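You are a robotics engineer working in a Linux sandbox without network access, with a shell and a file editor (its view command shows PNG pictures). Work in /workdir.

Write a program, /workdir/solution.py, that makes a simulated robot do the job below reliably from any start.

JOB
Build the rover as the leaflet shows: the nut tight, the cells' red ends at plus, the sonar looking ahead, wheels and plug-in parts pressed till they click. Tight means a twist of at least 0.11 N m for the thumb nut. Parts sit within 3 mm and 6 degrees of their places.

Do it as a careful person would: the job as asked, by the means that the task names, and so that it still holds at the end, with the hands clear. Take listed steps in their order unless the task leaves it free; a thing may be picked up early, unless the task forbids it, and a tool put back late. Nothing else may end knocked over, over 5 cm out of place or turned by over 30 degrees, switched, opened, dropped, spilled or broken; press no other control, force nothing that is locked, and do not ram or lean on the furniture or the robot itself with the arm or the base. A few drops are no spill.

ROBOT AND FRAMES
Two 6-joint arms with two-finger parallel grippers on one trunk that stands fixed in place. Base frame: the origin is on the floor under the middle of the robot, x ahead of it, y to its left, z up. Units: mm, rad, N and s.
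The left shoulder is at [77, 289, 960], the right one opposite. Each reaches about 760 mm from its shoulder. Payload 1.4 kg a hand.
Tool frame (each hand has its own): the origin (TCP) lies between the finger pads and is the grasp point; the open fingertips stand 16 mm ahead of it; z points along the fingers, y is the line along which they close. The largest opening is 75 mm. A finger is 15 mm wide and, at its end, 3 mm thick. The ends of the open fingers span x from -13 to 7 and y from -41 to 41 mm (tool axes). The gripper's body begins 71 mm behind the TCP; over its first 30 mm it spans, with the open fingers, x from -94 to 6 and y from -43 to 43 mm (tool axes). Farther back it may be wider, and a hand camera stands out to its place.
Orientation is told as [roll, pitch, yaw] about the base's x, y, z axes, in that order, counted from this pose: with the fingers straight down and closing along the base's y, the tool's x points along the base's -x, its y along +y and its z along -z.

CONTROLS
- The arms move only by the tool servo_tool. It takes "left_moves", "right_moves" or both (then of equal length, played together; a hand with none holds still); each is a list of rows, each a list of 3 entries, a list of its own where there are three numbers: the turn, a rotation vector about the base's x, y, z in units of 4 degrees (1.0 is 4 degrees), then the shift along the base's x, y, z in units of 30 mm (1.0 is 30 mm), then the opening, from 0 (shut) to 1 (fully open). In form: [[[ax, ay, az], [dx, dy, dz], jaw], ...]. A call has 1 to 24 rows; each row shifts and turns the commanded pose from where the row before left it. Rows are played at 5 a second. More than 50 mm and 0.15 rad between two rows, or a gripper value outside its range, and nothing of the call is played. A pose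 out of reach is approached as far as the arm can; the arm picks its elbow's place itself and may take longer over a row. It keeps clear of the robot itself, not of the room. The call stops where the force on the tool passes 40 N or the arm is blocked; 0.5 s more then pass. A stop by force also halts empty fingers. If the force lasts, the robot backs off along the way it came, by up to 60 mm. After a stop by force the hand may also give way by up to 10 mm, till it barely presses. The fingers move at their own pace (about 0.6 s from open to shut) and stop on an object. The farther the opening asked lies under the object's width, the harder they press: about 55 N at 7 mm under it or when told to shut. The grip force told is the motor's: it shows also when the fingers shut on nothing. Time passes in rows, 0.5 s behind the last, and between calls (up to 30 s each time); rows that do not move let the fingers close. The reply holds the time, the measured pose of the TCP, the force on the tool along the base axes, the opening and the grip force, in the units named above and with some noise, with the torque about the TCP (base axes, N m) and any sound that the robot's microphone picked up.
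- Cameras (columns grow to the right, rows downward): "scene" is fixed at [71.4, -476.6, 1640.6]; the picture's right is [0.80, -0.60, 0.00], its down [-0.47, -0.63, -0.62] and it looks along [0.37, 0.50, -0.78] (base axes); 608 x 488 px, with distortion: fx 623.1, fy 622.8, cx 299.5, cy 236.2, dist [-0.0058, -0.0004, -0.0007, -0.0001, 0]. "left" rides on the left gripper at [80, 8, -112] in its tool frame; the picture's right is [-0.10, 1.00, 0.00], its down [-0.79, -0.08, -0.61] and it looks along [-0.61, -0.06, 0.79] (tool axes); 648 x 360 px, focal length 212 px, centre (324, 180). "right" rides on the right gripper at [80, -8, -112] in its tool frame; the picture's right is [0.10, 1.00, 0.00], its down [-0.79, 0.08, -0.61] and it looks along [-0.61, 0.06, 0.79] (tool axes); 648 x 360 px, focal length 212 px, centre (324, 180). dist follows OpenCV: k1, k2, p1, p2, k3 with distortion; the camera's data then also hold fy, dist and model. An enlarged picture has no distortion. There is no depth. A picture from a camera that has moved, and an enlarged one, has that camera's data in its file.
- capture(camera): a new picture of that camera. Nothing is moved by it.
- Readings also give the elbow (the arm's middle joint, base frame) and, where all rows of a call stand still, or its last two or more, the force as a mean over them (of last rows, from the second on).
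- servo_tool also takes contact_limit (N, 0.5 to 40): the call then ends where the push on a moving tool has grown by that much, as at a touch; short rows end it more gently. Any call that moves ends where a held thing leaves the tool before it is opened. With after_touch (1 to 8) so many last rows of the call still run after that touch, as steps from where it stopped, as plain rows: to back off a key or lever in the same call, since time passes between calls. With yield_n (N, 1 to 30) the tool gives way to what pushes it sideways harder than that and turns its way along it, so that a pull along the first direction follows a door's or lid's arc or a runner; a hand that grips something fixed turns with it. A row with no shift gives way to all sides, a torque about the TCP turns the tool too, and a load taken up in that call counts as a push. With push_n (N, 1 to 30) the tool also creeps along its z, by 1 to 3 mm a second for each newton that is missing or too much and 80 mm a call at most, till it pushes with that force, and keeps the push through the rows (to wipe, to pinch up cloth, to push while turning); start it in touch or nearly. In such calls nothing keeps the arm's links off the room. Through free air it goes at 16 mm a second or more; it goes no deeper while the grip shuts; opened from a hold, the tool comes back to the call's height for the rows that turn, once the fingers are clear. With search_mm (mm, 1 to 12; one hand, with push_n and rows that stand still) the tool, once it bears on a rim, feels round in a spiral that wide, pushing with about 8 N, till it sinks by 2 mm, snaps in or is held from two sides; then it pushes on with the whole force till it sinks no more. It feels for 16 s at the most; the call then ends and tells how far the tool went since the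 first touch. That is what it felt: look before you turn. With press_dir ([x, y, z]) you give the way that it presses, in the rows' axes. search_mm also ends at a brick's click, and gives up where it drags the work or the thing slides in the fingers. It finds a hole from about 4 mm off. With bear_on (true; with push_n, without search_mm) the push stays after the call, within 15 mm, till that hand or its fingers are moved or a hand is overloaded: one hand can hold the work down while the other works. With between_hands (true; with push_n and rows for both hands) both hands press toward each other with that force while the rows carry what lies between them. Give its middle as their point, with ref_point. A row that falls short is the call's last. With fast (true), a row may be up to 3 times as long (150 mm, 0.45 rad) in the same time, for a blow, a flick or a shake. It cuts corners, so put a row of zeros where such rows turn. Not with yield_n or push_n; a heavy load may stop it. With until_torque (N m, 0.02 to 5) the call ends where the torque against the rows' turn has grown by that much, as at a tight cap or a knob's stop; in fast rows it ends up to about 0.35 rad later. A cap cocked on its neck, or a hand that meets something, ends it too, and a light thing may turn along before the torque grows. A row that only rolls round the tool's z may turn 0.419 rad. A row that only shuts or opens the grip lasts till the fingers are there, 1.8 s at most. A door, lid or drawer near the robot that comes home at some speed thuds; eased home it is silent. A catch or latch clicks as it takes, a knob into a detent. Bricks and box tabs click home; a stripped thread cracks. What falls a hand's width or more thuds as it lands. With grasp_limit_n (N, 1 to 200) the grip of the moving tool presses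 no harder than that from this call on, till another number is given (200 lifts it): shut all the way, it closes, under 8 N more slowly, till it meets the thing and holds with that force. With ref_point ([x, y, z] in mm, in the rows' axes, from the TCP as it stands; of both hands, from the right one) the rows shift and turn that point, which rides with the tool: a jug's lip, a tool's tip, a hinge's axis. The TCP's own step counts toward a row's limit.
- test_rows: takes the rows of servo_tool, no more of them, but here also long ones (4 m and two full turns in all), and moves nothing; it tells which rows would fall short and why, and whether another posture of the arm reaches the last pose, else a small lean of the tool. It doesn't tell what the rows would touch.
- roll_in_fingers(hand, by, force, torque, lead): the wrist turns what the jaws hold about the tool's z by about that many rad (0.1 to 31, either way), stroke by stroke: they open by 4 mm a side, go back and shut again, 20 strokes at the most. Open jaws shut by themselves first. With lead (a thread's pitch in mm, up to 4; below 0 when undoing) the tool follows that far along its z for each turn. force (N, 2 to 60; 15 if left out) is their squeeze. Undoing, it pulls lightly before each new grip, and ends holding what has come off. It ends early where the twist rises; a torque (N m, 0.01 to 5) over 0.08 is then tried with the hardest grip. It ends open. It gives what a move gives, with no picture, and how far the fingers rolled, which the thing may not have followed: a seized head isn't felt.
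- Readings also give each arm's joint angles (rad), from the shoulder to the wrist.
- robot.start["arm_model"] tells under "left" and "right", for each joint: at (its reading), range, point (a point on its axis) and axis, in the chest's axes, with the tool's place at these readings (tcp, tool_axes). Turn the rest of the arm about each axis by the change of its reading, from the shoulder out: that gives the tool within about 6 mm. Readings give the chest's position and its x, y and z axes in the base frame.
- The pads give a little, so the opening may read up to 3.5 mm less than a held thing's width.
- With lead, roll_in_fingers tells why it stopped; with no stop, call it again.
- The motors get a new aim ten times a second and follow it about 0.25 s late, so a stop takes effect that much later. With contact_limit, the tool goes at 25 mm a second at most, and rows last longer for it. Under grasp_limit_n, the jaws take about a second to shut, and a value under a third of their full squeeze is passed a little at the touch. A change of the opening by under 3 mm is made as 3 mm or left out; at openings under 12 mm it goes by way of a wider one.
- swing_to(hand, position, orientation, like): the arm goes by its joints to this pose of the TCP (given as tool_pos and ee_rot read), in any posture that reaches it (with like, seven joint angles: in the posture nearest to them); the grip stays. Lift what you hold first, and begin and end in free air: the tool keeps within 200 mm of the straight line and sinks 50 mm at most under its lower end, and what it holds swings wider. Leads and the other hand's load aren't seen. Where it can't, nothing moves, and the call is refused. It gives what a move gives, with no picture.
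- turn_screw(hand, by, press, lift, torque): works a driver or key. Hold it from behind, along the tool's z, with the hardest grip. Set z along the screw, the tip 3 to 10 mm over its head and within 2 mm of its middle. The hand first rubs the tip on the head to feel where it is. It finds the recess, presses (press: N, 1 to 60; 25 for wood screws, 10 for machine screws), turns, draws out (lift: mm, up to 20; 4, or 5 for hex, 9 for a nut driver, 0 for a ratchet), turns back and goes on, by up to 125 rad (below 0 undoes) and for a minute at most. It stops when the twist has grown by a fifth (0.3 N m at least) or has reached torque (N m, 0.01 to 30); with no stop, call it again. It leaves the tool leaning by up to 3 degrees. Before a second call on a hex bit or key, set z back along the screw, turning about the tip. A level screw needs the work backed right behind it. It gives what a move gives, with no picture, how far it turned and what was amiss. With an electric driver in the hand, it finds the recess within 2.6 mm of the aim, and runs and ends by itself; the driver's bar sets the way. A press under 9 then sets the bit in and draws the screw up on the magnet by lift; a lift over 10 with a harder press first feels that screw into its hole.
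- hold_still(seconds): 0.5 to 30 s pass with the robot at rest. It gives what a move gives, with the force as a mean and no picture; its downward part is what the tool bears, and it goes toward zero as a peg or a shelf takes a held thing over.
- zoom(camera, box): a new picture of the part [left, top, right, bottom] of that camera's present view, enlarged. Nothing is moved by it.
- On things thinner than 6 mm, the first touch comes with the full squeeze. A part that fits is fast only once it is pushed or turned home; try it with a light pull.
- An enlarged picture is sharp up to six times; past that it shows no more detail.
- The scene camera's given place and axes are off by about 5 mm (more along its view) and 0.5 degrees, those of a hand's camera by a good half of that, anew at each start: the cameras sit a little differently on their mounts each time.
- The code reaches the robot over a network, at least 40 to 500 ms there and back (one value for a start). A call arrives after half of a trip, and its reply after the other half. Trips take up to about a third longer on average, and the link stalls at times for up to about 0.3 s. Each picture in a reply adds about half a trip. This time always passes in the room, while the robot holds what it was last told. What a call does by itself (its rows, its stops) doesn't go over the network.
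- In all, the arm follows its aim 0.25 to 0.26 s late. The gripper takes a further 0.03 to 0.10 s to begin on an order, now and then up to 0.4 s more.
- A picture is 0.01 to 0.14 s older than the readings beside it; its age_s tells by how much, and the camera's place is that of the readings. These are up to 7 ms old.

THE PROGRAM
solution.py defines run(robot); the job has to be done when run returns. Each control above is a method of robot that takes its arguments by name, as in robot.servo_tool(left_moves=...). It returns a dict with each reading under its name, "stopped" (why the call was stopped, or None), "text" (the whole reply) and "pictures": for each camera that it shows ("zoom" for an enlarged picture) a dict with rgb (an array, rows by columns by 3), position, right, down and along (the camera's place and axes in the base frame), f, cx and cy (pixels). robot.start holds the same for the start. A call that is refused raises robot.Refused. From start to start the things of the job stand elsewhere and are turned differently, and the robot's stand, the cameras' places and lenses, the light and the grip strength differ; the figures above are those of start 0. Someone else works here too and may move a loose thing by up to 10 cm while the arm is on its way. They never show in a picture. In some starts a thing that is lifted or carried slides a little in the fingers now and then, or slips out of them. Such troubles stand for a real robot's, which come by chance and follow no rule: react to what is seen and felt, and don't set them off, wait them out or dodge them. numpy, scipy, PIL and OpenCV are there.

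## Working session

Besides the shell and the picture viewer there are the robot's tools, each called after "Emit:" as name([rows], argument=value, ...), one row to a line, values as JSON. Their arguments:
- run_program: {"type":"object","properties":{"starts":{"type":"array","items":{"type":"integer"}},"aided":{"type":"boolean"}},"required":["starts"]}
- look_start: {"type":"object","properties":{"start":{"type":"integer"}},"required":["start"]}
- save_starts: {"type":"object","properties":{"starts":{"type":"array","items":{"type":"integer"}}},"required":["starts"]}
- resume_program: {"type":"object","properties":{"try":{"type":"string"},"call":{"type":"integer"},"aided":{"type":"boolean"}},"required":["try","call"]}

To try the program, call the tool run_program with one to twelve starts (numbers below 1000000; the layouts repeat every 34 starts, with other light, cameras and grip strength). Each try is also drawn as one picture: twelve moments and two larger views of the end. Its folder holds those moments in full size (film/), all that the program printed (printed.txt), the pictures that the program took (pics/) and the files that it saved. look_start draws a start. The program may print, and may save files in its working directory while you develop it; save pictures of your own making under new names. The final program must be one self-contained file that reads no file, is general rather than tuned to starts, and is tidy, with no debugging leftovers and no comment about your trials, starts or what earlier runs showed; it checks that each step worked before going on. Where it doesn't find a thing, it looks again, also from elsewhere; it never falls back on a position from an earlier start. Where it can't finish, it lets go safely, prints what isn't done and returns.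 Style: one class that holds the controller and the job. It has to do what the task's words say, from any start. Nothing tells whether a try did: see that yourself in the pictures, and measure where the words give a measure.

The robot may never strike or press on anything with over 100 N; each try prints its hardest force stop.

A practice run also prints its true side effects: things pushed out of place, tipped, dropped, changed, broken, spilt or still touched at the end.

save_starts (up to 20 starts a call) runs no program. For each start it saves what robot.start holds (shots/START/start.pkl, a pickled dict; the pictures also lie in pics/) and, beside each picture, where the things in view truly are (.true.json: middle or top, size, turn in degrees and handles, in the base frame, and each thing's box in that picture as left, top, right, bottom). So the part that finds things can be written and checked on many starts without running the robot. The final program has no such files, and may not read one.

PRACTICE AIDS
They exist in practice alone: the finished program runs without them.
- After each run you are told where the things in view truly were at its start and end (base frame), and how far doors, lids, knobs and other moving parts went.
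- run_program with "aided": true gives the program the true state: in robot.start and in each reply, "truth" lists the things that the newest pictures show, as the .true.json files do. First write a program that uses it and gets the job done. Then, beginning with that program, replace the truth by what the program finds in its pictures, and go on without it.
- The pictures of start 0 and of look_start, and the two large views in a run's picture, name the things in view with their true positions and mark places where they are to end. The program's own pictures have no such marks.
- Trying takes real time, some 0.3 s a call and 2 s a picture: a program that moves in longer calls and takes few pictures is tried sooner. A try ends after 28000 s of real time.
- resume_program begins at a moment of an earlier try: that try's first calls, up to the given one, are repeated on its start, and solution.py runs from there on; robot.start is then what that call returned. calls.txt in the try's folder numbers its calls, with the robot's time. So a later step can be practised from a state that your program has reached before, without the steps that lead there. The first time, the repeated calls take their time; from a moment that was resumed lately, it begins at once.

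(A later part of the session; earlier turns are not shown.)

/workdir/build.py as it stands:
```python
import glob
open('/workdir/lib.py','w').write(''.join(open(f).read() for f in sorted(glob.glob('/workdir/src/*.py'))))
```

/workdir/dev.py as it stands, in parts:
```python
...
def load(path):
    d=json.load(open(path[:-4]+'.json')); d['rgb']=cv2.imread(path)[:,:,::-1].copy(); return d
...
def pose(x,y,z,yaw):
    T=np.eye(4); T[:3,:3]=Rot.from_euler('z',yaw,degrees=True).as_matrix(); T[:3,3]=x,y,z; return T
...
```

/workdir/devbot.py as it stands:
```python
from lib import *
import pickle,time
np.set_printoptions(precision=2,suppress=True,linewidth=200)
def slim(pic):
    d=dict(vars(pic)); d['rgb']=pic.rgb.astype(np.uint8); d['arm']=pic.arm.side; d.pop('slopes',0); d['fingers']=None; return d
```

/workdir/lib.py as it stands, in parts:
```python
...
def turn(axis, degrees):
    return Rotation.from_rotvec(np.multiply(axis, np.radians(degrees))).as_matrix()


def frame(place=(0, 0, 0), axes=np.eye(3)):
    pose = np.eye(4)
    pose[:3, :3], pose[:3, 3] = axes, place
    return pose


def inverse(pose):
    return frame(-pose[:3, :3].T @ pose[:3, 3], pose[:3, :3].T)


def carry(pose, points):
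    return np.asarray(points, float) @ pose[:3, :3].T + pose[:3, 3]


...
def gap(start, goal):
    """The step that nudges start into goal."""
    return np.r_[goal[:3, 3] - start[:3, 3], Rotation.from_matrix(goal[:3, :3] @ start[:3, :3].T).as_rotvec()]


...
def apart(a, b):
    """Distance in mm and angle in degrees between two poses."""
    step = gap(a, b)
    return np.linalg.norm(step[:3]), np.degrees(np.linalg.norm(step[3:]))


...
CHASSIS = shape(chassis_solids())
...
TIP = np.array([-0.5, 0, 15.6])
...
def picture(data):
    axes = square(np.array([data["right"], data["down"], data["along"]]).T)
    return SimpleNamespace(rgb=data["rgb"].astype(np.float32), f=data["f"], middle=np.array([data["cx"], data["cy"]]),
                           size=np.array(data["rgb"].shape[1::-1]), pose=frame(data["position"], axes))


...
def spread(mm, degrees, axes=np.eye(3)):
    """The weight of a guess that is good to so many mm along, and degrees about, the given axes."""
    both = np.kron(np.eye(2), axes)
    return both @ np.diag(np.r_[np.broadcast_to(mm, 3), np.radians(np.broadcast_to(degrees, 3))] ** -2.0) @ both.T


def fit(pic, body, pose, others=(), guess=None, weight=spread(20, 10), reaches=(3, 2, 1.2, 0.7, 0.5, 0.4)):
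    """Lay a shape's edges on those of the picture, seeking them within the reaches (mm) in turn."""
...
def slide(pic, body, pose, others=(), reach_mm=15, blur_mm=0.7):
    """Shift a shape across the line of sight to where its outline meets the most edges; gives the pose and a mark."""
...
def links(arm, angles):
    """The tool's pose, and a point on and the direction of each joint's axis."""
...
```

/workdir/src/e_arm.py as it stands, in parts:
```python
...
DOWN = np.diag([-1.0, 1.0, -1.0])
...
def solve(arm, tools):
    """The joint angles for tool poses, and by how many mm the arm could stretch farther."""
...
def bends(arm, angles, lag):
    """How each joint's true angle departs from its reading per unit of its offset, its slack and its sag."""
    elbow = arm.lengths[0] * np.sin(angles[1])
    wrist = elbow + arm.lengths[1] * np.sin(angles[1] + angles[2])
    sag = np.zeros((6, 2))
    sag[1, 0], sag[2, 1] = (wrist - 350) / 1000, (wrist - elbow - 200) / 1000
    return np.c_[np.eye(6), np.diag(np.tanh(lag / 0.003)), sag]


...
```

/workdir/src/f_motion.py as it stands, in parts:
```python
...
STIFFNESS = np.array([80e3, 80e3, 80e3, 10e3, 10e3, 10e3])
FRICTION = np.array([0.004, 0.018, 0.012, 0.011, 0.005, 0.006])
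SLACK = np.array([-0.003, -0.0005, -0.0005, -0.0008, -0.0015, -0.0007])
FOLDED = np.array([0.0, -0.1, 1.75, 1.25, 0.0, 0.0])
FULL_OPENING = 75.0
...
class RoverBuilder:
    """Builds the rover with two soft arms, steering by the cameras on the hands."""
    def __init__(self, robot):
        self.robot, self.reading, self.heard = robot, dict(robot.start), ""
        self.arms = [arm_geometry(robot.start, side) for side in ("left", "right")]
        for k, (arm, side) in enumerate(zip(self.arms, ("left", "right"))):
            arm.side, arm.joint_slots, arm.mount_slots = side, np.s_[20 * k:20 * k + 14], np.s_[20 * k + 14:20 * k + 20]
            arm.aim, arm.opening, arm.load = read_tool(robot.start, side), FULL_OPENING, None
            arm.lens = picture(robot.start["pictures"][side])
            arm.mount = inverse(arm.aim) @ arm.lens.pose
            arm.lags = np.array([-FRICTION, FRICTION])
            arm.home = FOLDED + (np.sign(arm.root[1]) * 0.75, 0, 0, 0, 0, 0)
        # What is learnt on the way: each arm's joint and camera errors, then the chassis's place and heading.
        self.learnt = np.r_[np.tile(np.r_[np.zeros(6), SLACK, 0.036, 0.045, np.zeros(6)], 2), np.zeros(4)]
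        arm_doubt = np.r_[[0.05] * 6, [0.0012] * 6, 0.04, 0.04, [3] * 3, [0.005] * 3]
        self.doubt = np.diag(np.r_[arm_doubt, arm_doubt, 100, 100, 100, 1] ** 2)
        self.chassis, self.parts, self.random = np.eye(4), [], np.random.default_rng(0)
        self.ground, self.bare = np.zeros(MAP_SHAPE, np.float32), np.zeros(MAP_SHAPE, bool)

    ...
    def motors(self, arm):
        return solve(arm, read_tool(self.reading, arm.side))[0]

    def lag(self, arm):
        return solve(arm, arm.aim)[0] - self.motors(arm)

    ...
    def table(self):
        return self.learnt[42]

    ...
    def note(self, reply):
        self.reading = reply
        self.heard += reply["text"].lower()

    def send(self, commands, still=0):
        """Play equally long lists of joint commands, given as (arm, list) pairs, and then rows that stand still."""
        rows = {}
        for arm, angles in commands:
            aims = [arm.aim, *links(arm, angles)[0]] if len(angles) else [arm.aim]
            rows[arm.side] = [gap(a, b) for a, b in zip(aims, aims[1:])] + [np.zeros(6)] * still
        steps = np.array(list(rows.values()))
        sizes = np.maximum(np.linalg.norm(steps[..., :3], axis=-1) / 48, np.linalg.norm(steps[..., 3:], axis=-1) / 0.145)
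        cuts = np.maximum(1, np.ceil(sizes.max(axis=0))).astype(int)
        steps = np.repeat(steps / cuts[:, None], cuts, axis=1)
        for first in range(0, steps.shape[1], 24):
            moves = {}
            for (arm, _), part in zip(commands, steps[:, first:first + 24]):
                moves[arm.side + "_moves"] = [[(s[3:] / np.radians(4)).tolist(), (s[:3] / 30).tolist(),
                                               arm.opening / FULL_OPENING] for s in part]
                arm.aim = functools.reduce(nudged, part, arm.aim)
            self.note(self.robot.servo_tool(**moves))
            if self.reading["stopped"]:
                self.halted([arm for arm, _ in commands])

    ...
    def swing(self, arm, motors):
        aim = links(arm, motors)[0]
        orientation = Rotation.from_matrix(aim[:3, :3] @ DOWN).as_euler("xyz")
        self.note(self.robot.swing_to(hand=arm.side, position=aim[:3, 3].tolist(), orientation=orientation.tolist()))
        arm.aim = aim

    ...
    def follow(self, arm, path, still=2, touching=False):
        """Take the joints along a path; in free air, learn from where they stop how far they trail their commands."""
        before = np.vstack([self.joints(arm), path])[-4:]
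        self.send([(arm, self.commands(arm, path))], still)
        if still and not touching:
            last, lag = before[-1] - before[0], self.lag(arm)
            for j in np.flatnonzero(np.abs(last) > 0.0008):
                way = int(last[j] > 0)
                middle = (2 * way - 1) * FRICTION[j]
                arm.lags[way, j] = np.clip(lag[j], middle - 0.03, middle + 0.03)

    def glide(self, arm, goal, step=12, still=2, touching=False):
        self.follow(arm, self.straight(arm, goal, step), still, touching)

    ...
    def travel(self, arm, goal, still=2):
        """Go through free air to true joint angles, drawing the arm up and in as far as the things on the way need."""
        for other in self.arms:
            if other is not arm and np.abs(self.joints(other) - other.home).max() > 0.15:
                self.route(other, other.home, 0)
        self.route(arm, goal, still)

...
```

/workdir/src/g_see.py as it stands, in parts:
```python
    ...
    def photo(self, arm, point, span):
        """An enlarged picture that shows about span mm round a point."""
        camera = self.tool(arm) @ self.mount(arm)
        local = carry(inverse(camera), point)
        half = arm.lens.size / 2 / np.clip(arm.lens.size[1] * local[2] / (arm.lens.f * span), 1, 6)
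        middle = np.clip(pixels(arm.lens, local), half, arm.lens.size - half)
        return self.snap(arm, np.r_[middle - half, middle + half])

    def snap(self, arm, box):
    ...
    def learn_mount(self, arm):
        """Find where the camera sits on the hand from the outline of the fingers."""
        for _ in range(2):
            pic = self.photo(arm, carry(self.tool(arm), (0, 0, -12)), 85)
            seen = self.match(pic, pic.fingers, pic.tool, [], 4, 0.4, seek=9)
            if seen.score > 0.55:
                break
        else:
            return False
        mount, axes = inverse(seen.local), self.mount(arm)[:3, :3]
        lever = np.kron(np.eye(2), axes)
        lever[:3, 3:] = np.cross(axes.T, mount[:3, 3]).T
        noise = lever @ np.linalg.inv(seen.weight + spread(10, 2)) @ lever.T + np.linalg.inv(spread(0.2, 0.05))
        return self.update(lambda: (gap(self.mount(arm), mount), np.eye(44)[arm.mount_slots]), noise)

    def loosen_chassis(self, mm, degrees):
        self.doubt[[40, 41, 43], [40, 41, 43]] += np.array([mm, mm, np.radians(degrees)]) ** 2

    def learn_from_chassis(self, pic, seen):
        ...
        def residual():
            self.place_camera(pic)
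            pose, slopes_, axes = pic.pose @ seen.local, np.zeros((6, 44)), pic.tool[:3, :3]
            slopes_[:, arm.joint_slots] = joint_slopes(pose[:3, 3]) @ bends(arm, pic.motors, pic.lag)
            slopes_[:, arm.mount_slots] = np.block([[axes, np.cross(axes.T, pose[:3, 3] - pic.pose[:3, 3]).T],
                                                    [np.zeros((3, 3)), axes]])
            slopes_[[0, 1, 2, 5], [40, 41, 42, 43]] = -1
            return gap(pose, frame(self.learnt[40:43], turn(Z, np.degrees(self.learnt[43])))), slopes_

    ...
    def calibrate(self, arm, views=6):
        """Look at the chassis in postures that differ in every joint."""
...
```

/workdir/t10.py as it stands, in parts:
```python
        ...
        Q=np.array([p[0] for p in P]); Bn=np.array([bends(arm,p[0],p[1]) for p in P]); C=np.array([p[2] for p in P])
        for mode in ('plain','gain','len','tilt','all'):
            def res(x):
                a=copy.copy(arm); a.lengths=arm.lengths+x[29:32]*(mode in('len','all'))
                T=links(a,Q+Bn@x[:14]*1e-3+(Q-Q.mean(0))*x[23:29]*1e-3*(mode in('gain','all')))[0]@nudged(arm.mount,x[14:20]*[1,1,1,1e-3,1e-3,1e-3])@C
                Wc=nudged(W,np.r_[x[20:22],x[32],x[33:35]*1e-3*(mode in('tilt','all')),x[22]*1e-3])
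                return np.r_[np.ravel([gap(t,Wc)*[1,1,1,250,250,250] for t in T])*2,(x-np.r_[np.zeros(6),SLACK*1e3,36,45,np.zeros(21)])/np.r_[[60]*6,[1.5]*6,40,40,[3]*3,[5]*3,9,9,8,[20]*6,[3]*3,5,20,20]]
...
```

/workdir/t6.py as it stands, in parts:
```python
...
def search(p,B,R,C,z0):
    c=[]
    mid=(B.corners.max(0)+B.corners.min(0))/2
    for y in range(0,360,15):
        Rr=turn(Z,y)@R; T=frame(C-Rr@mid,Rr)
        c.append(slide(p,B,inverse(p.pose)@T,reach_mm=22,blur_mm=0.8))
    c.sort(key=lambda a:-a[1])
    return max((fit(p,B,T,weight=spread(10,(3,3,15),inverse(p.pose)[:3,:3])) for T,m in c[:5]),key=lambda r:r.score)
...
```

```bash
cd /workdir && export OMP_NUM_THREADS=1 && python3 - <<'E'
s=open('t10.py').read()
s=s.replace("for mode in ('plain','gain','len','tilt','all'):","""T_,P_,A_=links(arm,Q); com=T_[:,:3,3]+T_[:,:3,:3]@(-35,0,-100)
        G=np.einsum('nji,nji->nj',np.cross(com[:,None]-P_,-Z),A_)/100*(0,0,0,1,1,1)
        for mode in ('tilt','gain','grav'):""")
s=s.replace("(Q-Q.mean(0))*x[23:29]*1e-3*(mode in('gain','all'))","((Q-Q.mean(0))*(mode=='gain')+G*(mode=='grav'))*x[23:29]*1e-3").replace("*(mode in('tilt','all'))","")
open('t10.py','w').write(s)
E
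python3 t10.py
cat > t11.py <<'E'
from devbot import *
import json
for s in range(34):
    st=pickle.load(open(f'shots/{s}/start.pkl','rb')); p=picture(st['pictures']['scene'])
    c=[t for t in json.load(open(f'shots/{s}/pics/000_scene.true.json'))['things'] if t['name']=='rover chassis'][0]
    W=frame((*c['centre'][:2],740),turn(Z,c['yaw'])); T=slide(p,CHASSIS,inverse(p.pose)@W,reach_mm=20,blur_mm=1.5)[0]
    r=fit(p,CHASSIS,T,weight=spread(20,4),reaches=(4,3,2,2)); g=gap(W,p.pose@r.pose)
    print(s,c['yaw'],c['tilt'],c['foot_top_z'],round(r.score,2),W[:3,:3].T@g[3:]*1e3)
E
python3 t11.py | awk '$6>0.45'
```

```text
13 left tilt cost 29 [0.35 0.35 0.24 0.07 0.12 0.05] off [  5.   3.   7. -43. -24. -36.] sag [ 6. 19.] ch [ 5.9 -5.  -0.1 -7.7 11.7] gain [-0.  0. -0.  0. -0. -0.] len [-0. -0. -0.]
13 left gain cost 16 [0.24 0.3  0.18 0.06 0.06 0.05] off [  6.   4.  -0. -30. -24. -35.] sag [29. 35.] ch [ 4.9 -3.7 -0.9 -2.7 16.6] gain [ -4.  -2.  -1.  -8. -11.  -0.] len [0. 0. 0.]
13 left grav cost 18 [0.28 0.31 0.18 0.06 0.06 0.05] off [  6.   7.   7. -38. -25. -35.] sag [18. 22.] ch [ 4.2 -3.4 -4.1 -1.5 18. ] gain [-0. -0. -0.  6. 18.  2.] len [0. 0. 0.]
13 right tilt cost 37 [0.47 0.38 0.25 0.11 0.09 0.08] off [  6.   4.  -2.   9. -28. -91.] sag [9. 9.] ch [-3.6 -4.3  0.6  4.  16.9] gain [-0.  0. -0.  0.  0.  0.] len [0. 0. 0.]
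13 right gain cost 24 [0.31 0.36 0.21 0.07 0.07 0.07] off [  5.   4.  -6.  20. -27. -92.] sag [26. 19.] ch [-4.6 -5.4  0.6  0.8 21.7] gain [  0.  -2.  -4. -11.  -5.  -0.] len [-0.  0.  0.]
13 right grav cost 27 [0.34 0.39 0.19 0.07 0.08 0.08] off [  6.   8.  -6.  14. -27. -91.] sag [20.  9.] ch [-4.4 -4.8 -1.1  1.  21.6] gain [ 0.  0. -0.  8.  8.  6.] len [-0.  0.  0.]
17 left tilt cost 26 [0.23 0.32 0.2  0.1  0.12 0.04] off [  6.   6.  16. -36.   3.  30.] sag [10. 17.] ch [ 4.1  2.2 -2.5 -3.8 13.1] gain [-0. -0.  0.  0. -0. -0.] len [ 0.  0. -0.]
17 left gain cost 11 [0.19 0.2  0.19 0.06 0.04 0.04] off [  6.   1.  11. -21.   3.  30.] sag [31. 34.] ch [ 2.   3.9 -2.4  1.  18.7] gain [  1.  -0.  -3. -12. -11.  -0.] len [-0.  0.  0.]
17 left grav cost 12 [0.21 0.21 0.18 0.06 0.05 0.04] off [  5.   6.  13. -29.   2.  30.] sag [27. 24.] ch [ 2.4  3.3 -4.8  0.8 18.1] gain [ 0. -0.  0.  9. 15.  1.] len [-0. -0.  0.]
17 right tilt cost 31 [0.4  0.46 0.21 0.05 0.07 0.09] off [ 2. 16. 18.  1.  9. 33.] sag [ 3. -5.] ch [-10.9   3.3  -7.4   1.1  23.1] gain [ 0. -0.  0. -0. -0.  0.] len [ 0. -0.  0.]
17 right gain cost 23 [0.32 0.41 0.2  0.05 0.04 0.08] off [ 2.  8. 15. 15.  9. 33.] sag [30. 19.] ch [-11.7   2.5  -4.3  -0.4  24.8] gain [-4. -2. -1. -8. -3.  0.] len [ 0.  0. -0.]
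17 right grav cost 24 [0.3  0.4  0.18 0.05 0.04 0.08] off [ 3. 13. 17.  8.  9. 34.] sag [22.  7.] ch [-12.1   2.6  -7.1  -1.5  26.1] gain [-0.  0. -0.  8.  6. -6.] len [-0.  0.  0.]
0 -86.0 0 [740.0, 792.0] 0.74 [-7.35 -6.94  4.82]
1 -91.0 0 [740.0, 792.0] 0.75 [-1.7  10.53 -1.79]
3 81.0 0 [740.0, 792.0] 0.67 [  6.49  11.16 -10.86]
4 -80.0 0 [740.0, 792.0] 0.62 [-16.07   4.7   -5.84]
5 178.0 0 [740.0, 792.0] 0.67 [-16.67   6.84  11.33]
6 -91.0 0 [740.0, 792.0] 0.79 [ 1.95 10.45 -5.44]
7 -86.0 0 [740.0, 792.0] 0.87 [-2.33  0.84  5.8 ]
8 -86.0 0 [740.0, 792.0] 0.65 [-8.01 -8.22 12.58]
9 -90.0 0 [740.0, 792.0] 0.65 [-26.59  -1.54  -4.74]
10 -80.0 0 [740.0, 792.0] 0.75 [-7.03  1.44  1.99]
11 -79.0 0 [740.0, 792.0] 0.48 [ 11.77 -17.15 -11.31]
12 -95.0 0 [740.0, 792.0] 0.75 [ 0.57 -9.91 -2.37]
13 -90.0 0 [740.0, 792.0] 0.75 [ 1.12 -3.13 -4.73]
14 -100.0 0 [740.0, 792.0] 0.79 [ 9.71 -5.75  2.79]
15 -87.0 0 [740.0, 792.0] 0.64 [-18.37  -1.87 -18.39]
16 -80.0 0 [740.0, 792.0] 0.81 [ 4.87  0.99 -4.25]
17 -94.0 0 [740.0, 792.0] 0.78 [-9.05  3.29 -6.36]
18 -83.0 0 [740.0, 792.0] 0.63 [-42.04 -22.98  -7.26]
19 -90.0 0 [740.0, 792.0] 0.83 [ -2.21   6.26 -11.36]
20 -96.0 0 [740.0, 792.0] 0.62 [-21.96  -3.48 -11.1 ]
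21 -111.0 0 [740.0, 792.0] 0.62 [-35.64 -12.54 -10.06]
22 -91.0 0 [740.0, 792.0] 0.82 [ -5.28   3.25 -10.54]
23 -98.0 0 [740.0, 792.0] 0.74 [-1.11 30.71  2.12]
24 -98.0 0 [740.0, 792.0] 0.72 [-5.53 -5.57  8.84]
25 -91.0 0 [740.0, 792.0] 0.68 [-35.28   2.23   2.3 ]
26 109.0 0 [740.0, 792.0] 0.55 [ -5.11  26.74 -12.52]
27 -88.0 0 [740.0, 792.0] 0.81 [  1.45   1.49 -12.54]
28 -75.0 0 [740.0, 792.0] 0.65 [-35.27  -3.9  -16.26]
29 -95.0 0 [740.0, 792.0] 0.64 [-26.11 -24.52 -11.67]
30 88.0 0 [740.0, 792.0] 0.73 [-13.19 -17.97  10.57]
31 176.0 0 [740.0, 792.0] 0.78 [ 0.95 10.56 -5.09]
32 -92.0 0 [740.0, 792.0] 0.69 [-21.12   9.27 -11.38]
33 -104.0 0 [740.0, 792.0] 0.63 [-27.96 -11.44  -0.9 ]
```

```bash
cd /workdir && python3 - <<'E'
def sub(f,pairs):
    s=open(f).read()
    for a,b in pairs:
        assert a in s,(f,a)
        s=s.replace(a,b)
    open(f,'w').write(s)
open('ed.py','w').write('''def sub(f,*pairs):
    f='/workdir/src/'+f; s=open(f).read()
    for a,b in zip(pairs[::2],pairs[1::2]):
        assert s.count(a)>=1,(f,a)
        s=s.replace(a,b)
    open(f,'w').write(s)
def func(f,name,new):
    """replace a function or method by new text"""
    import re
    f='/workdir/src/'+f; s=open(f).read()
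    m=re.search(r'^( *)(@.*\\n *)?def %s\\('%name,s,re.M); ind=len(m.group(1))
    e=re.compile(r'^ {0,%d}[^ \\n]'%ind,re.M).search(s,s.index('\\n',m.end())+1)
    end=e.start() if e else len(s); tail=s[m.start():end]; tail=tail[len(tail.rstrip('\\n')):]
    open(f,'w').write(s[:m.start()]+(new.strip('\\n')+tail if new.strip() else '')+s[end:])
''')
from ed import sub,func
sub('e_arm.py','''    sag = np.zeros((6, 2))
    sag[1, 0], sag[2, 1] = (wrist - 350) / 1000, (wrist - elbow - 200) / 1000
    return np.c_[np.eye(6), np.diag(np.tanh(lag / 0.003)), sag]''','''    levers = [0, wrist / 1000 - 0.35, (wrist - elbow) / 1000 - 0.2, np.sin(angles[1:4].sum()), -np.sin(angles[4]), 0]
    return np.c_[np.eye(6), np.diag(np.tanh(lag / 0.003)), np.diag(levers)]''')
sub('f_motion.py','np.s_[20 * k:20 * k + 14], np.s_[20 * k + 14:20 * k + 20]','np.s_[24 * k:24 * k + 18], np.s_[24 * k + 18:24 * k + 24]',
'FRICTION = np.array([0.004, 0.018, 0.012, 0.011, 0.005, 0.006])','FRICTION = np.array([[-0.004, -0.025, -0.014, -0.008, -0.007, -0.008], [0.004, 0.018, 0.008, 0.008, 0.008, 0.007]])',
'FOLDED =','SAG = np.array([0, 0.025, 0.025, 0.011, 0.009, 0])\nCHASSIS_SLOTS = np.s_[48:54]\nFOLDED =',
'np.array([-FRICTION, FRICTION])','FRICTION.copy()',
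"place and heading.","place and angles.",
'SLACK, 0.036, 0.045, np.zeros(6)], 2), np.zeros(4)]','SLACK, SAG, np.zeros(6)], 2), np.zeros(6)]',
'[0.0012] * 6, 0.04, 0.04, [3]','[0.001] * 6, 0.6 * SAG, [3]','100, 100, 100, 1]','100, 100, 100, 0.02, 0.02, 1]',
'self.learnt[42]','self.learnt[CHASSIS_SLOTS][2]',
'''            aims = [arm.aim, *links(arm, angles)[0]] if len(angles) else [arm.aim]''',
'''            allowed = np.clip(np.reshape(angles, (-1, 6)), arm.limits[:, 0] + 0.03, arm.limits[:, 1] - 0.03)
            allowed[:, 2] = np.maximum(allowed[:, 2], 0.15)
            aims = [arm.aim, *links(arm, allowed)[0]]''',
'''        self.note(self.robot.swing_to(hand=arm.side, position=aim[:3, 3].tolist(), orientation=orientation.tolist()))''',
'''        self.note(self.robot.swing_to(hand=arm.side, position=aim[:3, 3].tolist(), orientation=orientation.tolist(),
                                      like=list(self.reading[arm.side + "_joint angles"])))''',
'''                middle = (2 * way - 1) * FRICTION[j]
                arm.lags[way, j] = np.clip(lag[j], middle - 0.03, middle + 0.03)''','''                arm.lags[way, j] = np.clip(lag[j], FRICTION[way, j] - 0.025, FRICTION[way, j] + 0.025)''')
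func('f_motion.py','settle','''
    def settle(self, arm, goal, mm=0.7, step=12, point=TIP):
        """Go straight to a tool pose, then correct what friction leaves at a point of the tool.

        The joints move in small jerks, so each correction uses only those that do more good than harm.
        """
        if apart(self.tool(arm), goal)[0] > 4:
            self.glide(arm, goal, step)
        weights, choices = np.r_[1, 1, 0.4, 45, 45, 45], np.array(list(itertools.product((0, 1), repeat=6))[1:])
        for _ in range(8):
            angles = self.joints(arm)
            tool, joints, axes = links(arm, angles)
            miss = gap(tool @ frame(point), goal @ frame(point)) * weights
            if np.hypot(*miss[:2]) < mm and np.linalg.norm(miss[2:]) < 1.5 * mm:
                return
            effects = choices[:, None] * np.vstack([np.cross(axes, carry(tool, point) - joints).T, axes.T]) * weights[:, None]
            steps = np.linalg.pinv(effects) @ miss
            left = np.sum((miss - np.einsum("nij,nj->ni", effects, steps)) ** 2, axis=1)
            self.follow(arm, [angles + steps[np.argmin(left + np.sum((0.0018 * effects) ** 2, axis=(1, 2)))]])
''')
sub('g_see.py','np.eye(44)','np.eye(54)','(6, 44)','(6, 54)','[40, 41, 43]','[48, 49, 53]',
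'''            slopes_[[0, 1, 2, 5], [40, 41, 42, 43]] = -1
            return gap(pose, frame(self.learnt[40:43], turn(Z, np.degrees(self.learnt[43])))), slopes_''',
'''            resting = self.resting_chassis()
            slopes_[:, CHASSIS_SLOTS] = -np.eye(6)
            slopes_[3:, 51:53] = -resting[:3, :2]
            return gap(pose, resting), slopes_''',
'''    def loosen_chassis(''','''    def resting_chassis(self):
        place, angles = self.learnt[CHASSIS_SLOTS].reshape(2, 3)
        return frame(place, Rotation.from_euler("xyz", angles).as_matrix())

    def loosen_chassis(''')
E
python3 build.py; cat > solution.py <<'E'
import sys; sys.path.insert(0,'/workdir')
from devbot import *
def run(robot):
    t0=time.process_time(); b=RoverBuilder(robot); truth=robot.start['truth']; log=dict(truth=truth,survey=[],parts=[])
    ch=[t for t in truth if t['name']=='rover chassis'][0]
    b.learnt[48:]=*ch['centre'][:2],740,0,0,np.radians(ch['yaw']); b.chassis=b.resting_chassis()
    b.ground[:]=100; b.ground[220:]=330
    for arm in b.arms: b.swing(arm,b.motors(arm))
    for arm in b.arms:
        sg=np.sign(arm.root[1])
        b.travel(arm,solve(arm,frame((300,sg*170,1030),turn(Y,-10)@DOWN))[0],3)
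        ok=b.learn_mount(arm),b.calibrate(arm)
        for x,z,tilt in((270,1020,8),(330,1080,32)):
            T=frame((x,sg*170,z),turn(Y,-tilt)@DOWN)
            b.travel(arm,solve(arm,T)[0],3)
            for box in ([0,0,340,189],[308,0,648,189]): log['survey'].append(slim(b.snap(arm,box)))
            for t in truth:
                P=np.array(t['centre'])
                if P[1]*sg>0 and (P[0]>480)==(tilt>10): log['parts'].append((t,slim(b.photo(arm,P,110))))
        errs=[]
        for k in range(5):
            T=frame((330+20*k,sg*(170+k%2*9),900-k%3*7),turn(Z,3*k)@DOWN)
            if k==0: b.travel(arm,solve(arm,T)[0],0)
            c=b.reading['clock']; b.settle(arm,T,0.5); errs.append('%.1f/%.0fs'%(np.hypot(*gap(b.tool(arm)@frame(TIP),T@frame(TIP))[:2]),b.reading['clock']-c))
        print(ok,*errs)
    log['learnt']=b.learnt; log['chassis']=b.chassis; pickle.dump(log,open('log.pkl','wb')); print('yaw',ch['yaw'],(b.learnt[48:]-[*ch['centre'][:2],740,0,0,np.radians(ch['yaw'])])*[1,1,1,1e3,1e3,1e3],np.sqrt(np.diag(b.doubt))[51]*1e3)
E
```

```text
(no output)
```

Emit:
run_program(starts=[0,2,3,5,12,20,26,31], aided=true)

```text
start 0: the program ran to its end; ended at 184 s after 124 calls; force stops 0; side effects: none; picture: runs/013_start0/film.png
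truly, at the start (base frame, mm): rover chassis middle [507.0, 52.0, 766.0], turned -86.0 degrees; gear motor middle [324.0, 139.0, 750.0], turned -94.0 degrees; gear motor middle [442.0, -109.0, 750.0], turned -83.0 degrees; motor clamp middle [496.0, 405.0, 746.0], turned 164.0 degrees; rover wheel middle [604.0, 314.0, 768.0], turned 172.0 degrees; round cell middle [556.0, 280.0, 755.0], turned -98.0 degrees; line sensor middle [515.0, -271.0, 747.0], turned 39.0 degrees; rover wheel middle [592.0, 235.0, 768.0], turned 172.0 degrees; round cell middle [517.0, 286.0, 755.0], turned -98.0 degrees; line sensor middle [657.0, -219.0, 747.0], turned -36.0 degrees; thumb nut middle [552.0, 157.0, 747.0], turned 19.0 degrees; rover controller middle [457.0, -218.0, 748.0], turned -76.0 degrees; radio module middle [442.0, -38.0, 748.0], turned 40.0 degrees; sonar module middle [510.0, -75.0, 750.0], turned 175.0 degrees; tail lamp middle [593.0, -98.0, 748.0], turned -86.0 degrees; wheel rest middle [563.0, 279.0, 747.0], turned -98.0 degrees
truly, at the end (base frame, mm): rover chassis middle [507.0, 52.0, 766.0], turned -86.0 degrees; gear motor middle [324.0, 139.0, 750.0], turned -94.0 degrees; gear motor middle [442.0, -109.0, 750.0], turned -83.0 degrees; motor clamp middle [496.0, 405.0, 746.0], turned 164.0 degrees; rover wheel middle [604.0, 314.0, 768.0], turned 172.0 degrees; round cell middle [556.0, 280.0, 755.0], turned -98.0 degrees; line sensor middle [515.0, -271.0, 747.0], turned 39.0 degrees; rover wheel middle [592.0, 235.0, 768.0], turned 172.0 degrees; round cell middle [517.0, 286.0, 755.0], turned -98.0 degrees; line sensor middle [657.0, -219.0, 747.0], turned -36.0 degrees; thumb nut middle [552.0, 157.0, 747.0], turned 19.0 degrees; rover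 controller middle [457.0, -218.0, 748.0], turned -76.0 degrees; radio module middle [442.0, -38.0, 748.0], turned 40.0 degrees; sonar module middle [510.0, -75.0, 750.0], turned 175.0 degrees; tail lamp middle [593.0, -98.0, 748.0], turned -86.0 degrees; small propeller middle [355.0, 645.0, 746.0], turned -86.0 degrees
(True, True) 0.3/6s 0.3/9s 0.4/6s 0.2/12s 0.3/12s
(True, True) 1.2/13s 1.1/14s 0.4/13s 0.4/5s 0.5/3s
yaw -86.0 [-15.28  13.56  -7.67 -23.33   1.43  32.79] 4.034120670496224

start 2: the program ran to its end; ended at 130 s after 111 calls; force stops 0; side effects: none; picture: runs/013_start2/film.png
truly, at the start (base frame, mm): rover chassis middle [505.0, 75.0, 766.0], turned -92.0 degrees; gear motor middle [341.0, 243.0, 750.0], turned -95.0 degrees; gear motor middle [391.0, -98.0, 750.0], turned -116.0 degrees; motor clamp middle [486.0, 464.0, 746.0], turned -35.0 degrees; rover wheel middle [538.0, 331.0, 768.0], turned 174.0 degrees; round cell middle [493.0, 295.0, 755.0], turned -96.0 degrees; line sensor middle [330.0, -93.0, 747.0], turned -11.0 degrees; rover wheel middle [530.0, 251.0, 768.0], turned 174.0 degrees; round cell middle [453.0, 299.0, 755.0], turned -96.0 degrees; line sensor middle [308.0, -171.0, 747.0], turned -102.0 degrees; thumb nut middle [543.0, 181.0, 747.0], turned -108.0 degrees; rover controller middle [671.0, -197.0, 748.0], turned 175.0 degrees; radio module middle [491.0, -316.0, 748.0], turned 84.0 degrees; sonar module middle [371.0, -194.0, 750.0], turned 63.0 degrees; tail lamp middle [470.0, -104.0, 748.0], turned 56.0 degrees; small propeller middle [355.0, 695.0, 746.0], turned -86.0 degrees
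truly, at the end (base frame, mm): rover chassis middle [505.0, 75.0, 766.0], turned -92.0 degrees; gear motor middle [341.0, 243.0, 750.0], turned -95.0 degrees; gear motor middle [391.0, -98.0, 750.0], turned -116.0 degrees; motor clamp middle [486.0, 464.0, 746.0], turned -35.0 degrees; rover wheel middle [538.0, 331.0, 768.0], turned 174.0 degrees; round cell middle [493.0, 295.0, 755.0], turned -96.0 degrees; line sensor middle [330.0, -93.0, 747.0], turned -11.0 degrees; rover wheel middle [530.0, 251.0, 768.0], turned 174.0 degrees; round cell middle [453.0, 299.0, 755.0], turned -96.0 degrees; line sensor middle [308.0, -171.0, 747.0], turned -102.0 degrees; thumb nut middle [543.0, 181.0, 747.0], turned -108.0 degrees; rover controller middle [671.0, -197.0, 748.0], turned 175.0 degrees; radio module middle [491.0, -316.0, 748.0], turned 84.0 degrees; sonar module middle [371.0, -194.0, 750.0], turned 63.0 degrees; tail lamp middle [470.0, -104.0, 748.0], turned 56.0 degrees; small propeller middle [355.0, 695.0, 746.0], turned -86.0 degrees
(True, True) 0.3/7s 0.9/11s 0.3/3s 0.5/8s 0.5/7s
(True, True) 0.4/4s 0.4/5s 0.3/7s 0.2/2s 0.3/5s
yaw -92.0 [ -4.24  13.76  -7.19 -19.2   -3.29  26.74] 4.048418115203329

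start 3: the program ran to its end; ended at 136 s after 111 calls; force stops 0; side effects: none; picture: runs/013_start3/film.png
truly, at the start (base frame, mm): rover chassis middle [501.0, 201.0, 766.0], turned 81.0 degrees; gear motor middle [440.0, 325.0, 750.0], turned -73.0 degrees; gear motor middle [477.0, 73.0, 750.0], turned -106.0 degrees; motor clamp middle [448.0, 526.0, 746.0], turned -62.0 degrees; rover wheel middle [642.0, 471.0, 768.0], turned 165.0 degrees; round cell middle [591.0, 444.0, 755.0], turned -105.0 degrees; line sensor middle [459.0, -21.0, 747.0], turned -42.0 degrees; rover wheel middle [621.0, 394.0, 768.0], turned 165.0 degrees; round cell middle [553.0, 455.0, 755.0], turned -105.0 degrees; line sensor middle [536.0, -177.0, 747.0], turned 109.0 degrees; thumb nut middle [636.0, 318.0, 747.0], turned -42.0 degrees; rover controller middle [511.0, 315.0, 748.0], turned -2.0 degrees; radio module middle [455.0, -145.0, 748.0], turned 60.0 degrees; sonar module middle [410.0, 38.0, 750.0], turned 8.0 degrees; tail lamp middle [606.0, -53.0, 748.0], turned 47.0 degrees; small propeller middle [405.0, 795.0, 746.0], turned -86.0 degrees
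truly, at the end (base frame, mm): rover chassis middle [501.0, 201.0, 766.0], turned 81.0 degrees; gear motor middle [440.0, 325.0, 750.0], turned -73.0 degrees; gear motor middle [477.0, 73.0, 750.0], turned -106.0 degrees; motor clamp middle [448.0, 526.0, 746.0], turned -62.0 degrees; rover wheel middle [642.0, 471.0, 768.0], turned 165.0 degrees; round cell middle [591.0, 444.0, 755.0], turned -105.0 degrees; line sensor middle [459.0, -21.0, 747.0], turned -42.0 degrees; rover wheel middle [621.0, 394.0, 768.0], turned 165.0 degrees; round cell middle [553.0, 455.0, 755.0], turned -105.0 degrees; line sensor middle [536.0, -177.0, 747.0], turned 109.0 degrees; thumb nut middle [636.0, 318.0, 747.0], turned -42.0 degrees; rover controller middle [511.0, 315.0, 748.0], turned -2.0 degrees; radio module middle [455.0, -145.0, 748.0], turned 60.0 degrees; sonar module middle [410.0, 38.0, 750.0], turned 8.0 degrees; tail lamp middle [606.0, -53.0, 748.0], turned 47.0 degrees; small propeller middle [405.0, 795.0, 746.0], turned -86.0 degrees
(True, True) 0.1/2s 0.3/9s 0.6/11s 0.3/4s 0.4/5s
(True, True) 1.5/11s 0.2/4s 0.4/5s 0.3/3s 0.5/5s
yaw 81.0 [  1.21 -18.09  -1.98   6.97   4.75 -42.37] 3.8082260302016073

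start 5: the program ran to its end; ended at 158 s after 108 calls; force stops 0; side effects: none; picture: runs/013_start5/film.png
truly, at the start (base frame, mm): rover chassis middle [435.0, -28.0, 766.0], turned 178.0 degrees; gear motor middle [294.0, -1.0, 750.0], turned -118.0 degrees; gear motor middle [291.0, -248.0, 750.0], turned -103.0 degrees; motor clamp middle [353.0, 247.0, 746.0], turned 41.0 degrees; rover wheel middle [538.0, 229.0, 768.0], turned -179.0 degrees; round cell middle [497.0, 188.0, 755.0], turned -89.0 degrees; line sensor middle [475.0, -246.0, 747.0], turned -111.0 degrees; rover wheel middle [539.0, 149.0, 768.0], turned -179.0 degrees; round cell middle [457.0, 188.0, 755.0], turned -89.0 degrees; line sensor middle [353.0, -148.0, 747.0], turned -103.0 degrees; thumb nut middle [563.0, 54.0, 747.0], turned -87.0 degrees; rover controller middle [552.0, -72.0, 748.0], turned -35.0 degrees; radio module middle [399.0, -259.0, 748.0], turned 70.0 degrees; sonar module middle [331.0, -438.0, 750.0], turned -1.0 degrees; tail lamp middle [354.0, -203.0, 748.0], turned -30.0 degrees; small propeller middle [305.0, 545.0, 746.0], turned -86.0 degrees
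truly, at the end (base frame, mm): rover chassis middle [435.0, -28.0, 766.0], turned 178.0 degrees; gear motor middle [294.0, -1.0, 750.0], turned -118.0 degrees; gear motor middle [291.0, -248.0, 750.0], turned -103.0 degrees; motor clamp middle [353.0, 247.0, 746.0], turned 41.0 degrees; rover wheel middle [538.0, 229.0, 768.0], turned -179.0 degrees; round cell middle [497.0, 188.0, 755.0], turned -89.0 degrees; line sensor middle [475.0, -246.0, 747.0], turned -111.0 degrees; rover wheel middle [539.0, 149.0, 768.0], turned -179.0 degrees; round cell middle [457.0, 188.0, 755.0], turned -89.0 degrees; line sensor middle [353.0, -148.0, 747.0], turned -103.0 degrees; thumb nut middle [563.0, 54.0, 747.0], turned -87.0 degrees; rover controller middle [552.0, -72.0, 748.0], turned -35.0 degrees; radio module middle [399.0, -259.0, 748.0], turned 70.0 degrees; sonar module middle [331.0, -438.0, 750.0], turned -1.0 degrees; tail lamp middle [354.0, -203.0, 748.0], turned -30.0 degrees; small propeller middle [305.0, 545.0, 746.0], turned -86.0 degrees
(True, True) 0.2/9s 0.4/5s 0.1/4s 0.2/3s 0.5/6s
(True, True) 1.4/12s 0.4/6s 0.9/13s 0.4/5s 0.4/4s
yaw 178.0 [ -5.88   5.19  -2.96  -1.45 -14.19  17.46] 2.652454130242959

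start 12: the program ran to its end; ended at 166 s after 108 calls; force stops 0; side effects: none; picture: runs/013_start12/film.png
truly, at the start (base frame, mm): rover chassis middle [488.0, 56.0, 766.0], turned -95.0 degrees; gear motor middle [320.0, 127.0, 750.0], turned -94.0 degrees; gear motor middle [484.0, -53.0, 750.0], turned -102.0 degrees; motor clamp middle [377.0, 306.0, 746.0], turned -127.0 degrees; rover wheel middle [581.0, 329.0, 768.0], turned 159.0 degrees; round cell middle [527.0, 306.0, 755.0], turned -111.0 degrees; line sensor middle [426.0, -32.0, 747.0], turned -81.0 degrees; rover wheel middle [553.0, 254.0, 768.0], turned 159.0 degrees; round cell middle [490.0, 320.0, 755.0], turned -111.0 degrees; line sensor middle [348.0, -77.0, 747.0], turned 77.0 degrees; thumb nut middle [490.0, 162.0, 747.0], turned -65.0 degrees; rover controller middle [389.0, 160.0, 748.0], turned 30.0 degrees; radio module middle [546.0, -281.0, 748.0], turned -163.0 degrees; sonar module middle [495.0, -120.0, 750.0], turned 4.0 degrees; tail lamp middle [478.0, -266.0, 748.0], turned -121.0 degrees; small propeller middle [355.0, 645.0, 746.0], turned -86.0 degrees
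truly, at the end (base frame, mm): rover chassis middle [488.0, 56.0, 766.0], turned -95.0 degrees; gear motor middle [320.0, 127.0, 750.0], turned -94.0 degrees; gear motor middle [484.0, -53.0, 750.0], turned -102.0 degrees; motor clamp middle [377.0, 306.0, 746.0], turned -127.0 degrees; rover wheel middle [581.0, 329.0, 768.0], turned 159.0 degrees; round cell middle [527.0, 306.0, 755.0], turned -111.0 degrees; line sensor middle [426.0, -32.0, 747.0], turned -81.0 degrees; rover wheel middle [553.0, 254.0, 768.0], turned 159.0 degrees; round cell middle [490.0, 320.0, 755.0], turned -111.0 degrees; line sensor middle [348.0, -77.0, 747.0], turned 77.0 degrees; thumb nut middle [490.0, 162.0, 747.0], turned -65.0 degrees; rover controller middle [389.0, 160.0, 748.0], turned 30.0 degrees; radio module middle [546.0, -281.0, 748.0], turned -163.0 degrees; sonar module middle [495.0, -120.0, 750.0], turned 4.0 degrees; tail lamp middle [478.0, -266.0, 748.0], turned -121.0 degrees; small propeller middle [355.0, 645.0, 746.0], turned -86.0 degrees
(True, True) 0.2/4s 0.5/3s 0.5/9s 0.1/6s 0.1/9s
(True, True) 0.4/4s 0.3/3s 0.2/12s 0.1/6s 0.4/9s
yaw -95.0 [ -3.36 -17.2   -5.64 -16.04   1.21 -40.88] 3.949468514562712

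start 20: the program ran to its end; ended at 205 s after 133 calls; force stops 0; side effects: none; picture: runs/013_start20/film.png
truly, at the start (base frame, mm): rover chassis middle [495.0, 9.0, 766.0], turned -96.0 degrees; gear motor middle [406.0, 124.0, 750.0], turned -112.0 degrees; gear motor middle [487.0, -147.0, 750.0], turned -98.0 degrees; motor clamp middle [394.0, 296.0, 746.0], turned 133.0 degrees; rover wheel middle [583.0, 283.0, 768.0], turned -177.0 degrees; round cell middle [543.0, 241.0, 755.0], turned -87.0 degrees; line sensor middle [559.0, -360.0, 747.0], turned 139.0 degrees; rover wheel middle [587.0, 203.0, 768.0], turned -177.0 degrees; round cell middle [503.0, 239.0, 755.0], turned -87.0 degrees; line sensor middle [537.0, -165.0, 747.0], turned -144.0 degrees; thumb nut middle [567.0, 132.0, 747.0], turned -84.0 degrees; rover controller middle [388.0, -126.0, 748.0], turned 162.0 degrees; radio module middle [444.0, -109.0, 748.0], turned -166.0 degrees; sonar module middle [396.0, -205.0, 750.0], turned -24.0 degrees; tail lamp middle [410.0, -287.0, 748.0], turned 136.0 degrees; small propeller middle [355.0, 595.0, 746.0], turned -86.0 degrees
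truly, at the end (base frame, mm): rover chassis middle [495.0, 9.0, 766.0], turned -96.0 degrees; gear motor middle [406.0, 124.0, 750.0], turned -112.0 degrees; gear motor middle [487.0, -147.0, 750.0], turned -98.0 degrees; motor clamp middle [394.0, 296.0, 746.0], turned 133.0 degrees; rover wheel middle [583.0, 283.0, 768.0], turned -177.0 degrees; round cell middle [543.0, 241.0, 755.0], turned -87.0 degrees; line sensor middle [559.0, -360.0, 747.0], turned 139.0 degrees; rover wheel middle [587.0, 203.0, 768.0], turned -177.0 degrees; round cell middle [503.0, 239.0, 755.0], turned -87.0 degrees; line sensor middle [537.0, -165.0, 747.0], turned -144.0 degrees; thumb nut middle [567.0, 132.0, 747.0], turned -84.0 degrees; rover controller middle [388.0, -126.0, 748.0], turned 162.0 degrees; radio module middle [444.0, -109.0, 748.0], turned -166.0 degrees; sonar module middle [396.0, -205.0, 750.0], turned -24.0 degrees; tail lamp middle [410.0, -287.0, 748.0], turned 136.0 degrees; small propeller middle [355.0, 595.0, 746.0], turned -86.0 degrees
(True, True) 0.5/7s 1.7/13s 0.2/8s 0.4/11s 0.5/8s
(True, False) 0.4/10s 0.1/6s 0.2/9s 0.3/6s 1.2/13s
yaw -96.0 [-15.07  16.94   3.91  -8.65   1.41  49.72] 5.507558998440748

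start 26: the program ran to its end; ended at 167 s after 125 calls; force stops 0; side effects: none; picture: runs/013_start26/film.png
truly, at the start (base frame, mm): rover chassis middle [458.0, -83.0, 766.0], turned 109.0 degrees; gear motor middle [311.0, 108.0, 750.0], turned -126.0 degrees; gear motor middle [323.0, -219.0, 750.0], turned -95.0 degrees; motor clamp middle [474.0, 382.0, 746.0], turned -2.0 degrees; rover wheel middle [472.0, 180.0, 768.0], turned -168.0 degrees; round cell middle [440.0, 132.0, 755.0], turned -78.0 degrees; line sensor middle [276.0, -63.0, 747.0], turned 108.0 degrees; rover wheel middle [489.0, 102.0, 768.0], turned -168.0 degrees; round cell middle [401.0, 123.0, 755.0], turned -78.0 degrees; line sensor middle [407.0, -288.0, 747.0], turned 57.0 degrees; thumb nut middle [569.0, 45.0, 747.0], turned -1.0 degrees; rover controller middle [288.0, -288.0, 748.0], turned -89.0 degrees; radio module middle [314.0, -347.0, 748.0], turned 126.0 degrees; sonar module middle [547.0, -428.0, 750.0], turned 53.0 degrees; tail lamp middle [284.0, -127.0, 748.0], turned -123.0 degrees; small propeller middle [305.0, 545.0, 746.0], turned -86.0 degrees
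truly, at the end (base frame, mm): rover chassis middle [458.0, -83.0, 766.0], turned 109.0 degrees; gear motor middle [311.0, 108.0, 750.0], turned -126.0 degrees; gear motor middle [323.0, -219.0, 750.0], turned -95.0 degrees; motor clamp middle [474.0, 382.0, 746.0], turned -2.0 degrees; rover wheel middle [472.0, 180.0, 768.0], turned -168.0 degrees; round cell middle [440.0, 132.0, 755.0], turned -78.0 degrees; line sensor middle [276.0, -63.0, 747.0], turned 108.0 degrees; rover wheel middle [489.0, 102.0, 768.0], turned -168.0 degrees; round cell middle [401.0, 123.0, 755.0], turned -78.0 degrees; line sensor middle [407.0, -288.0, 747.0], turned 57.0 degrees; thumb nut middle [569.0, 45.0, 747.0], turned -1.0 degrees; rover controller middle [288.0, -288.0, 748.0], turned -89.0 degrees; radio module middle [314.0, -347.0, 748.0], turned 126.0 degrees; sonar module middle [547.0, -428.0, 750.0], turned 53.0 degrees; tail lamp middle [284.0, -127.0, 748.0], turned -123.0 degrees; small propeller middle [305.0, 545.0, 746.0], turned -86.0 degrees
(True, True) 0.3/3s 0.4/10s 0.5/13s 0.3/4s 0.6/12s
(True, True) 0.4/4s 0.1/8s 0.3/11s 0.2/11s 0.2/11s
yaw 109.0 [-15.21  -9.53  -4.28  17.64  -3.06 -30.94] 3.364999680664041

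start 31: the program ran to its end; ended at 128 s after 111 calls; force stops 0; side effects: none; picture: runs/013_start31/film.png
truly, at the start (base frame, mm): rover chassis middle [448.0, -33.0, 766.0], turned 176.0 degrees; gear motor middle [346.0, 169.0, 750.0], turned -110.0 degrees; gear motor middle [319.0, -160.0, 750.0], turned -90.0 degrees; motor clamp middle [429.0, 379.0, 746.0], turned -89.0 degrees; rover wheel middle [518.0, 289.0, 768.0], turned 178.0 degrees; round cell middle [475.0, 251.0, 755.0], turned -92.0 degrees; line sensor middle [569.0, 126.0, 747.0], turned -11.0 degrees; rover wheel middle [515.0, 209.0, 768.0], turned 178.0 degrees; round cell middle [435.0, 252.0, 755.0], turned -92.0 degrees; line sensor middle [306.0, 40.0, 747.0], turned -34.0 degrees; thumb nut middle [550.0, -45.0, 747.0], turned 28.0 degrees; rover controller middle [313.0, -309.0, 748.0], turned -169.0 degrees; radio module middle [308.0, -31.0, 748.0], turned -114.0 degrees; sonar module middle [421.0, -211.0, 750.0], turned -124.0 degrees; tail lamp middle [519.0, -212.0, 748.0], turned -56.0 degrees; wheel rest middle [481.0, 250.0, 747.0], turned -92.0 degrees
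truly, at the end (base frame, mm): rover chassis middle [448.0, -33.0, 766.0], turned 176.0 degrees; gear motor middle [346.0, 169.0, 750.0], turned -110.0 degrees; gear motor middle [319.0, -160.0, 750.0], turned -90.0 degrees; motor clamp middle [429.0, 379.0, 746.0], turned -89.0 degrees; rover wheel middle [518.0, 289.0, 768.0], turned 178.0 degrees; round cell middle [475.0, 251.0, 755.0], turned -92.0 degrees; line sensor middle [569.0, 126.0, 747.0], turned -11.0 degrees; rover wheel middle [515.0, 209.0, 768.0], turned 178.0 degrees; round cell middle [435.0, 252.0, 755.0], turned -92.0 degrees; line sensor middle [306.0, 40.0, 747.0], turned -34.0 degrees; thumb nut middle [550.0, -45.0, 747.0], turned 28.0 degrees; rover controller middle [313.0, -309.0, 748.0], turned -169.0 degrees; radio module middle [308.0, -31.0, 748.0], turned -114.0 degrees; sonar module middle [421.0, -211.0, 750.0], turned -124.0 degrees; tail lamp middle [519.0, -212.0, 748.0], turned -56.0 degrees; small propeller middle [305.0, 645.0, 746.0], turned -86.0 degrees
(True, True) 0.4/2s 0.3/7s 0.4/8s 0.1/2s 1.0/11s
(True, True) 1.2/11s 0.5/3s 0.2/6s 0.2/8s 0.3/4s
yaw 176.0 [ -7.97   3.98  -7.18  -1.02 -20.56   6.95] 3.6862062697032365
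```

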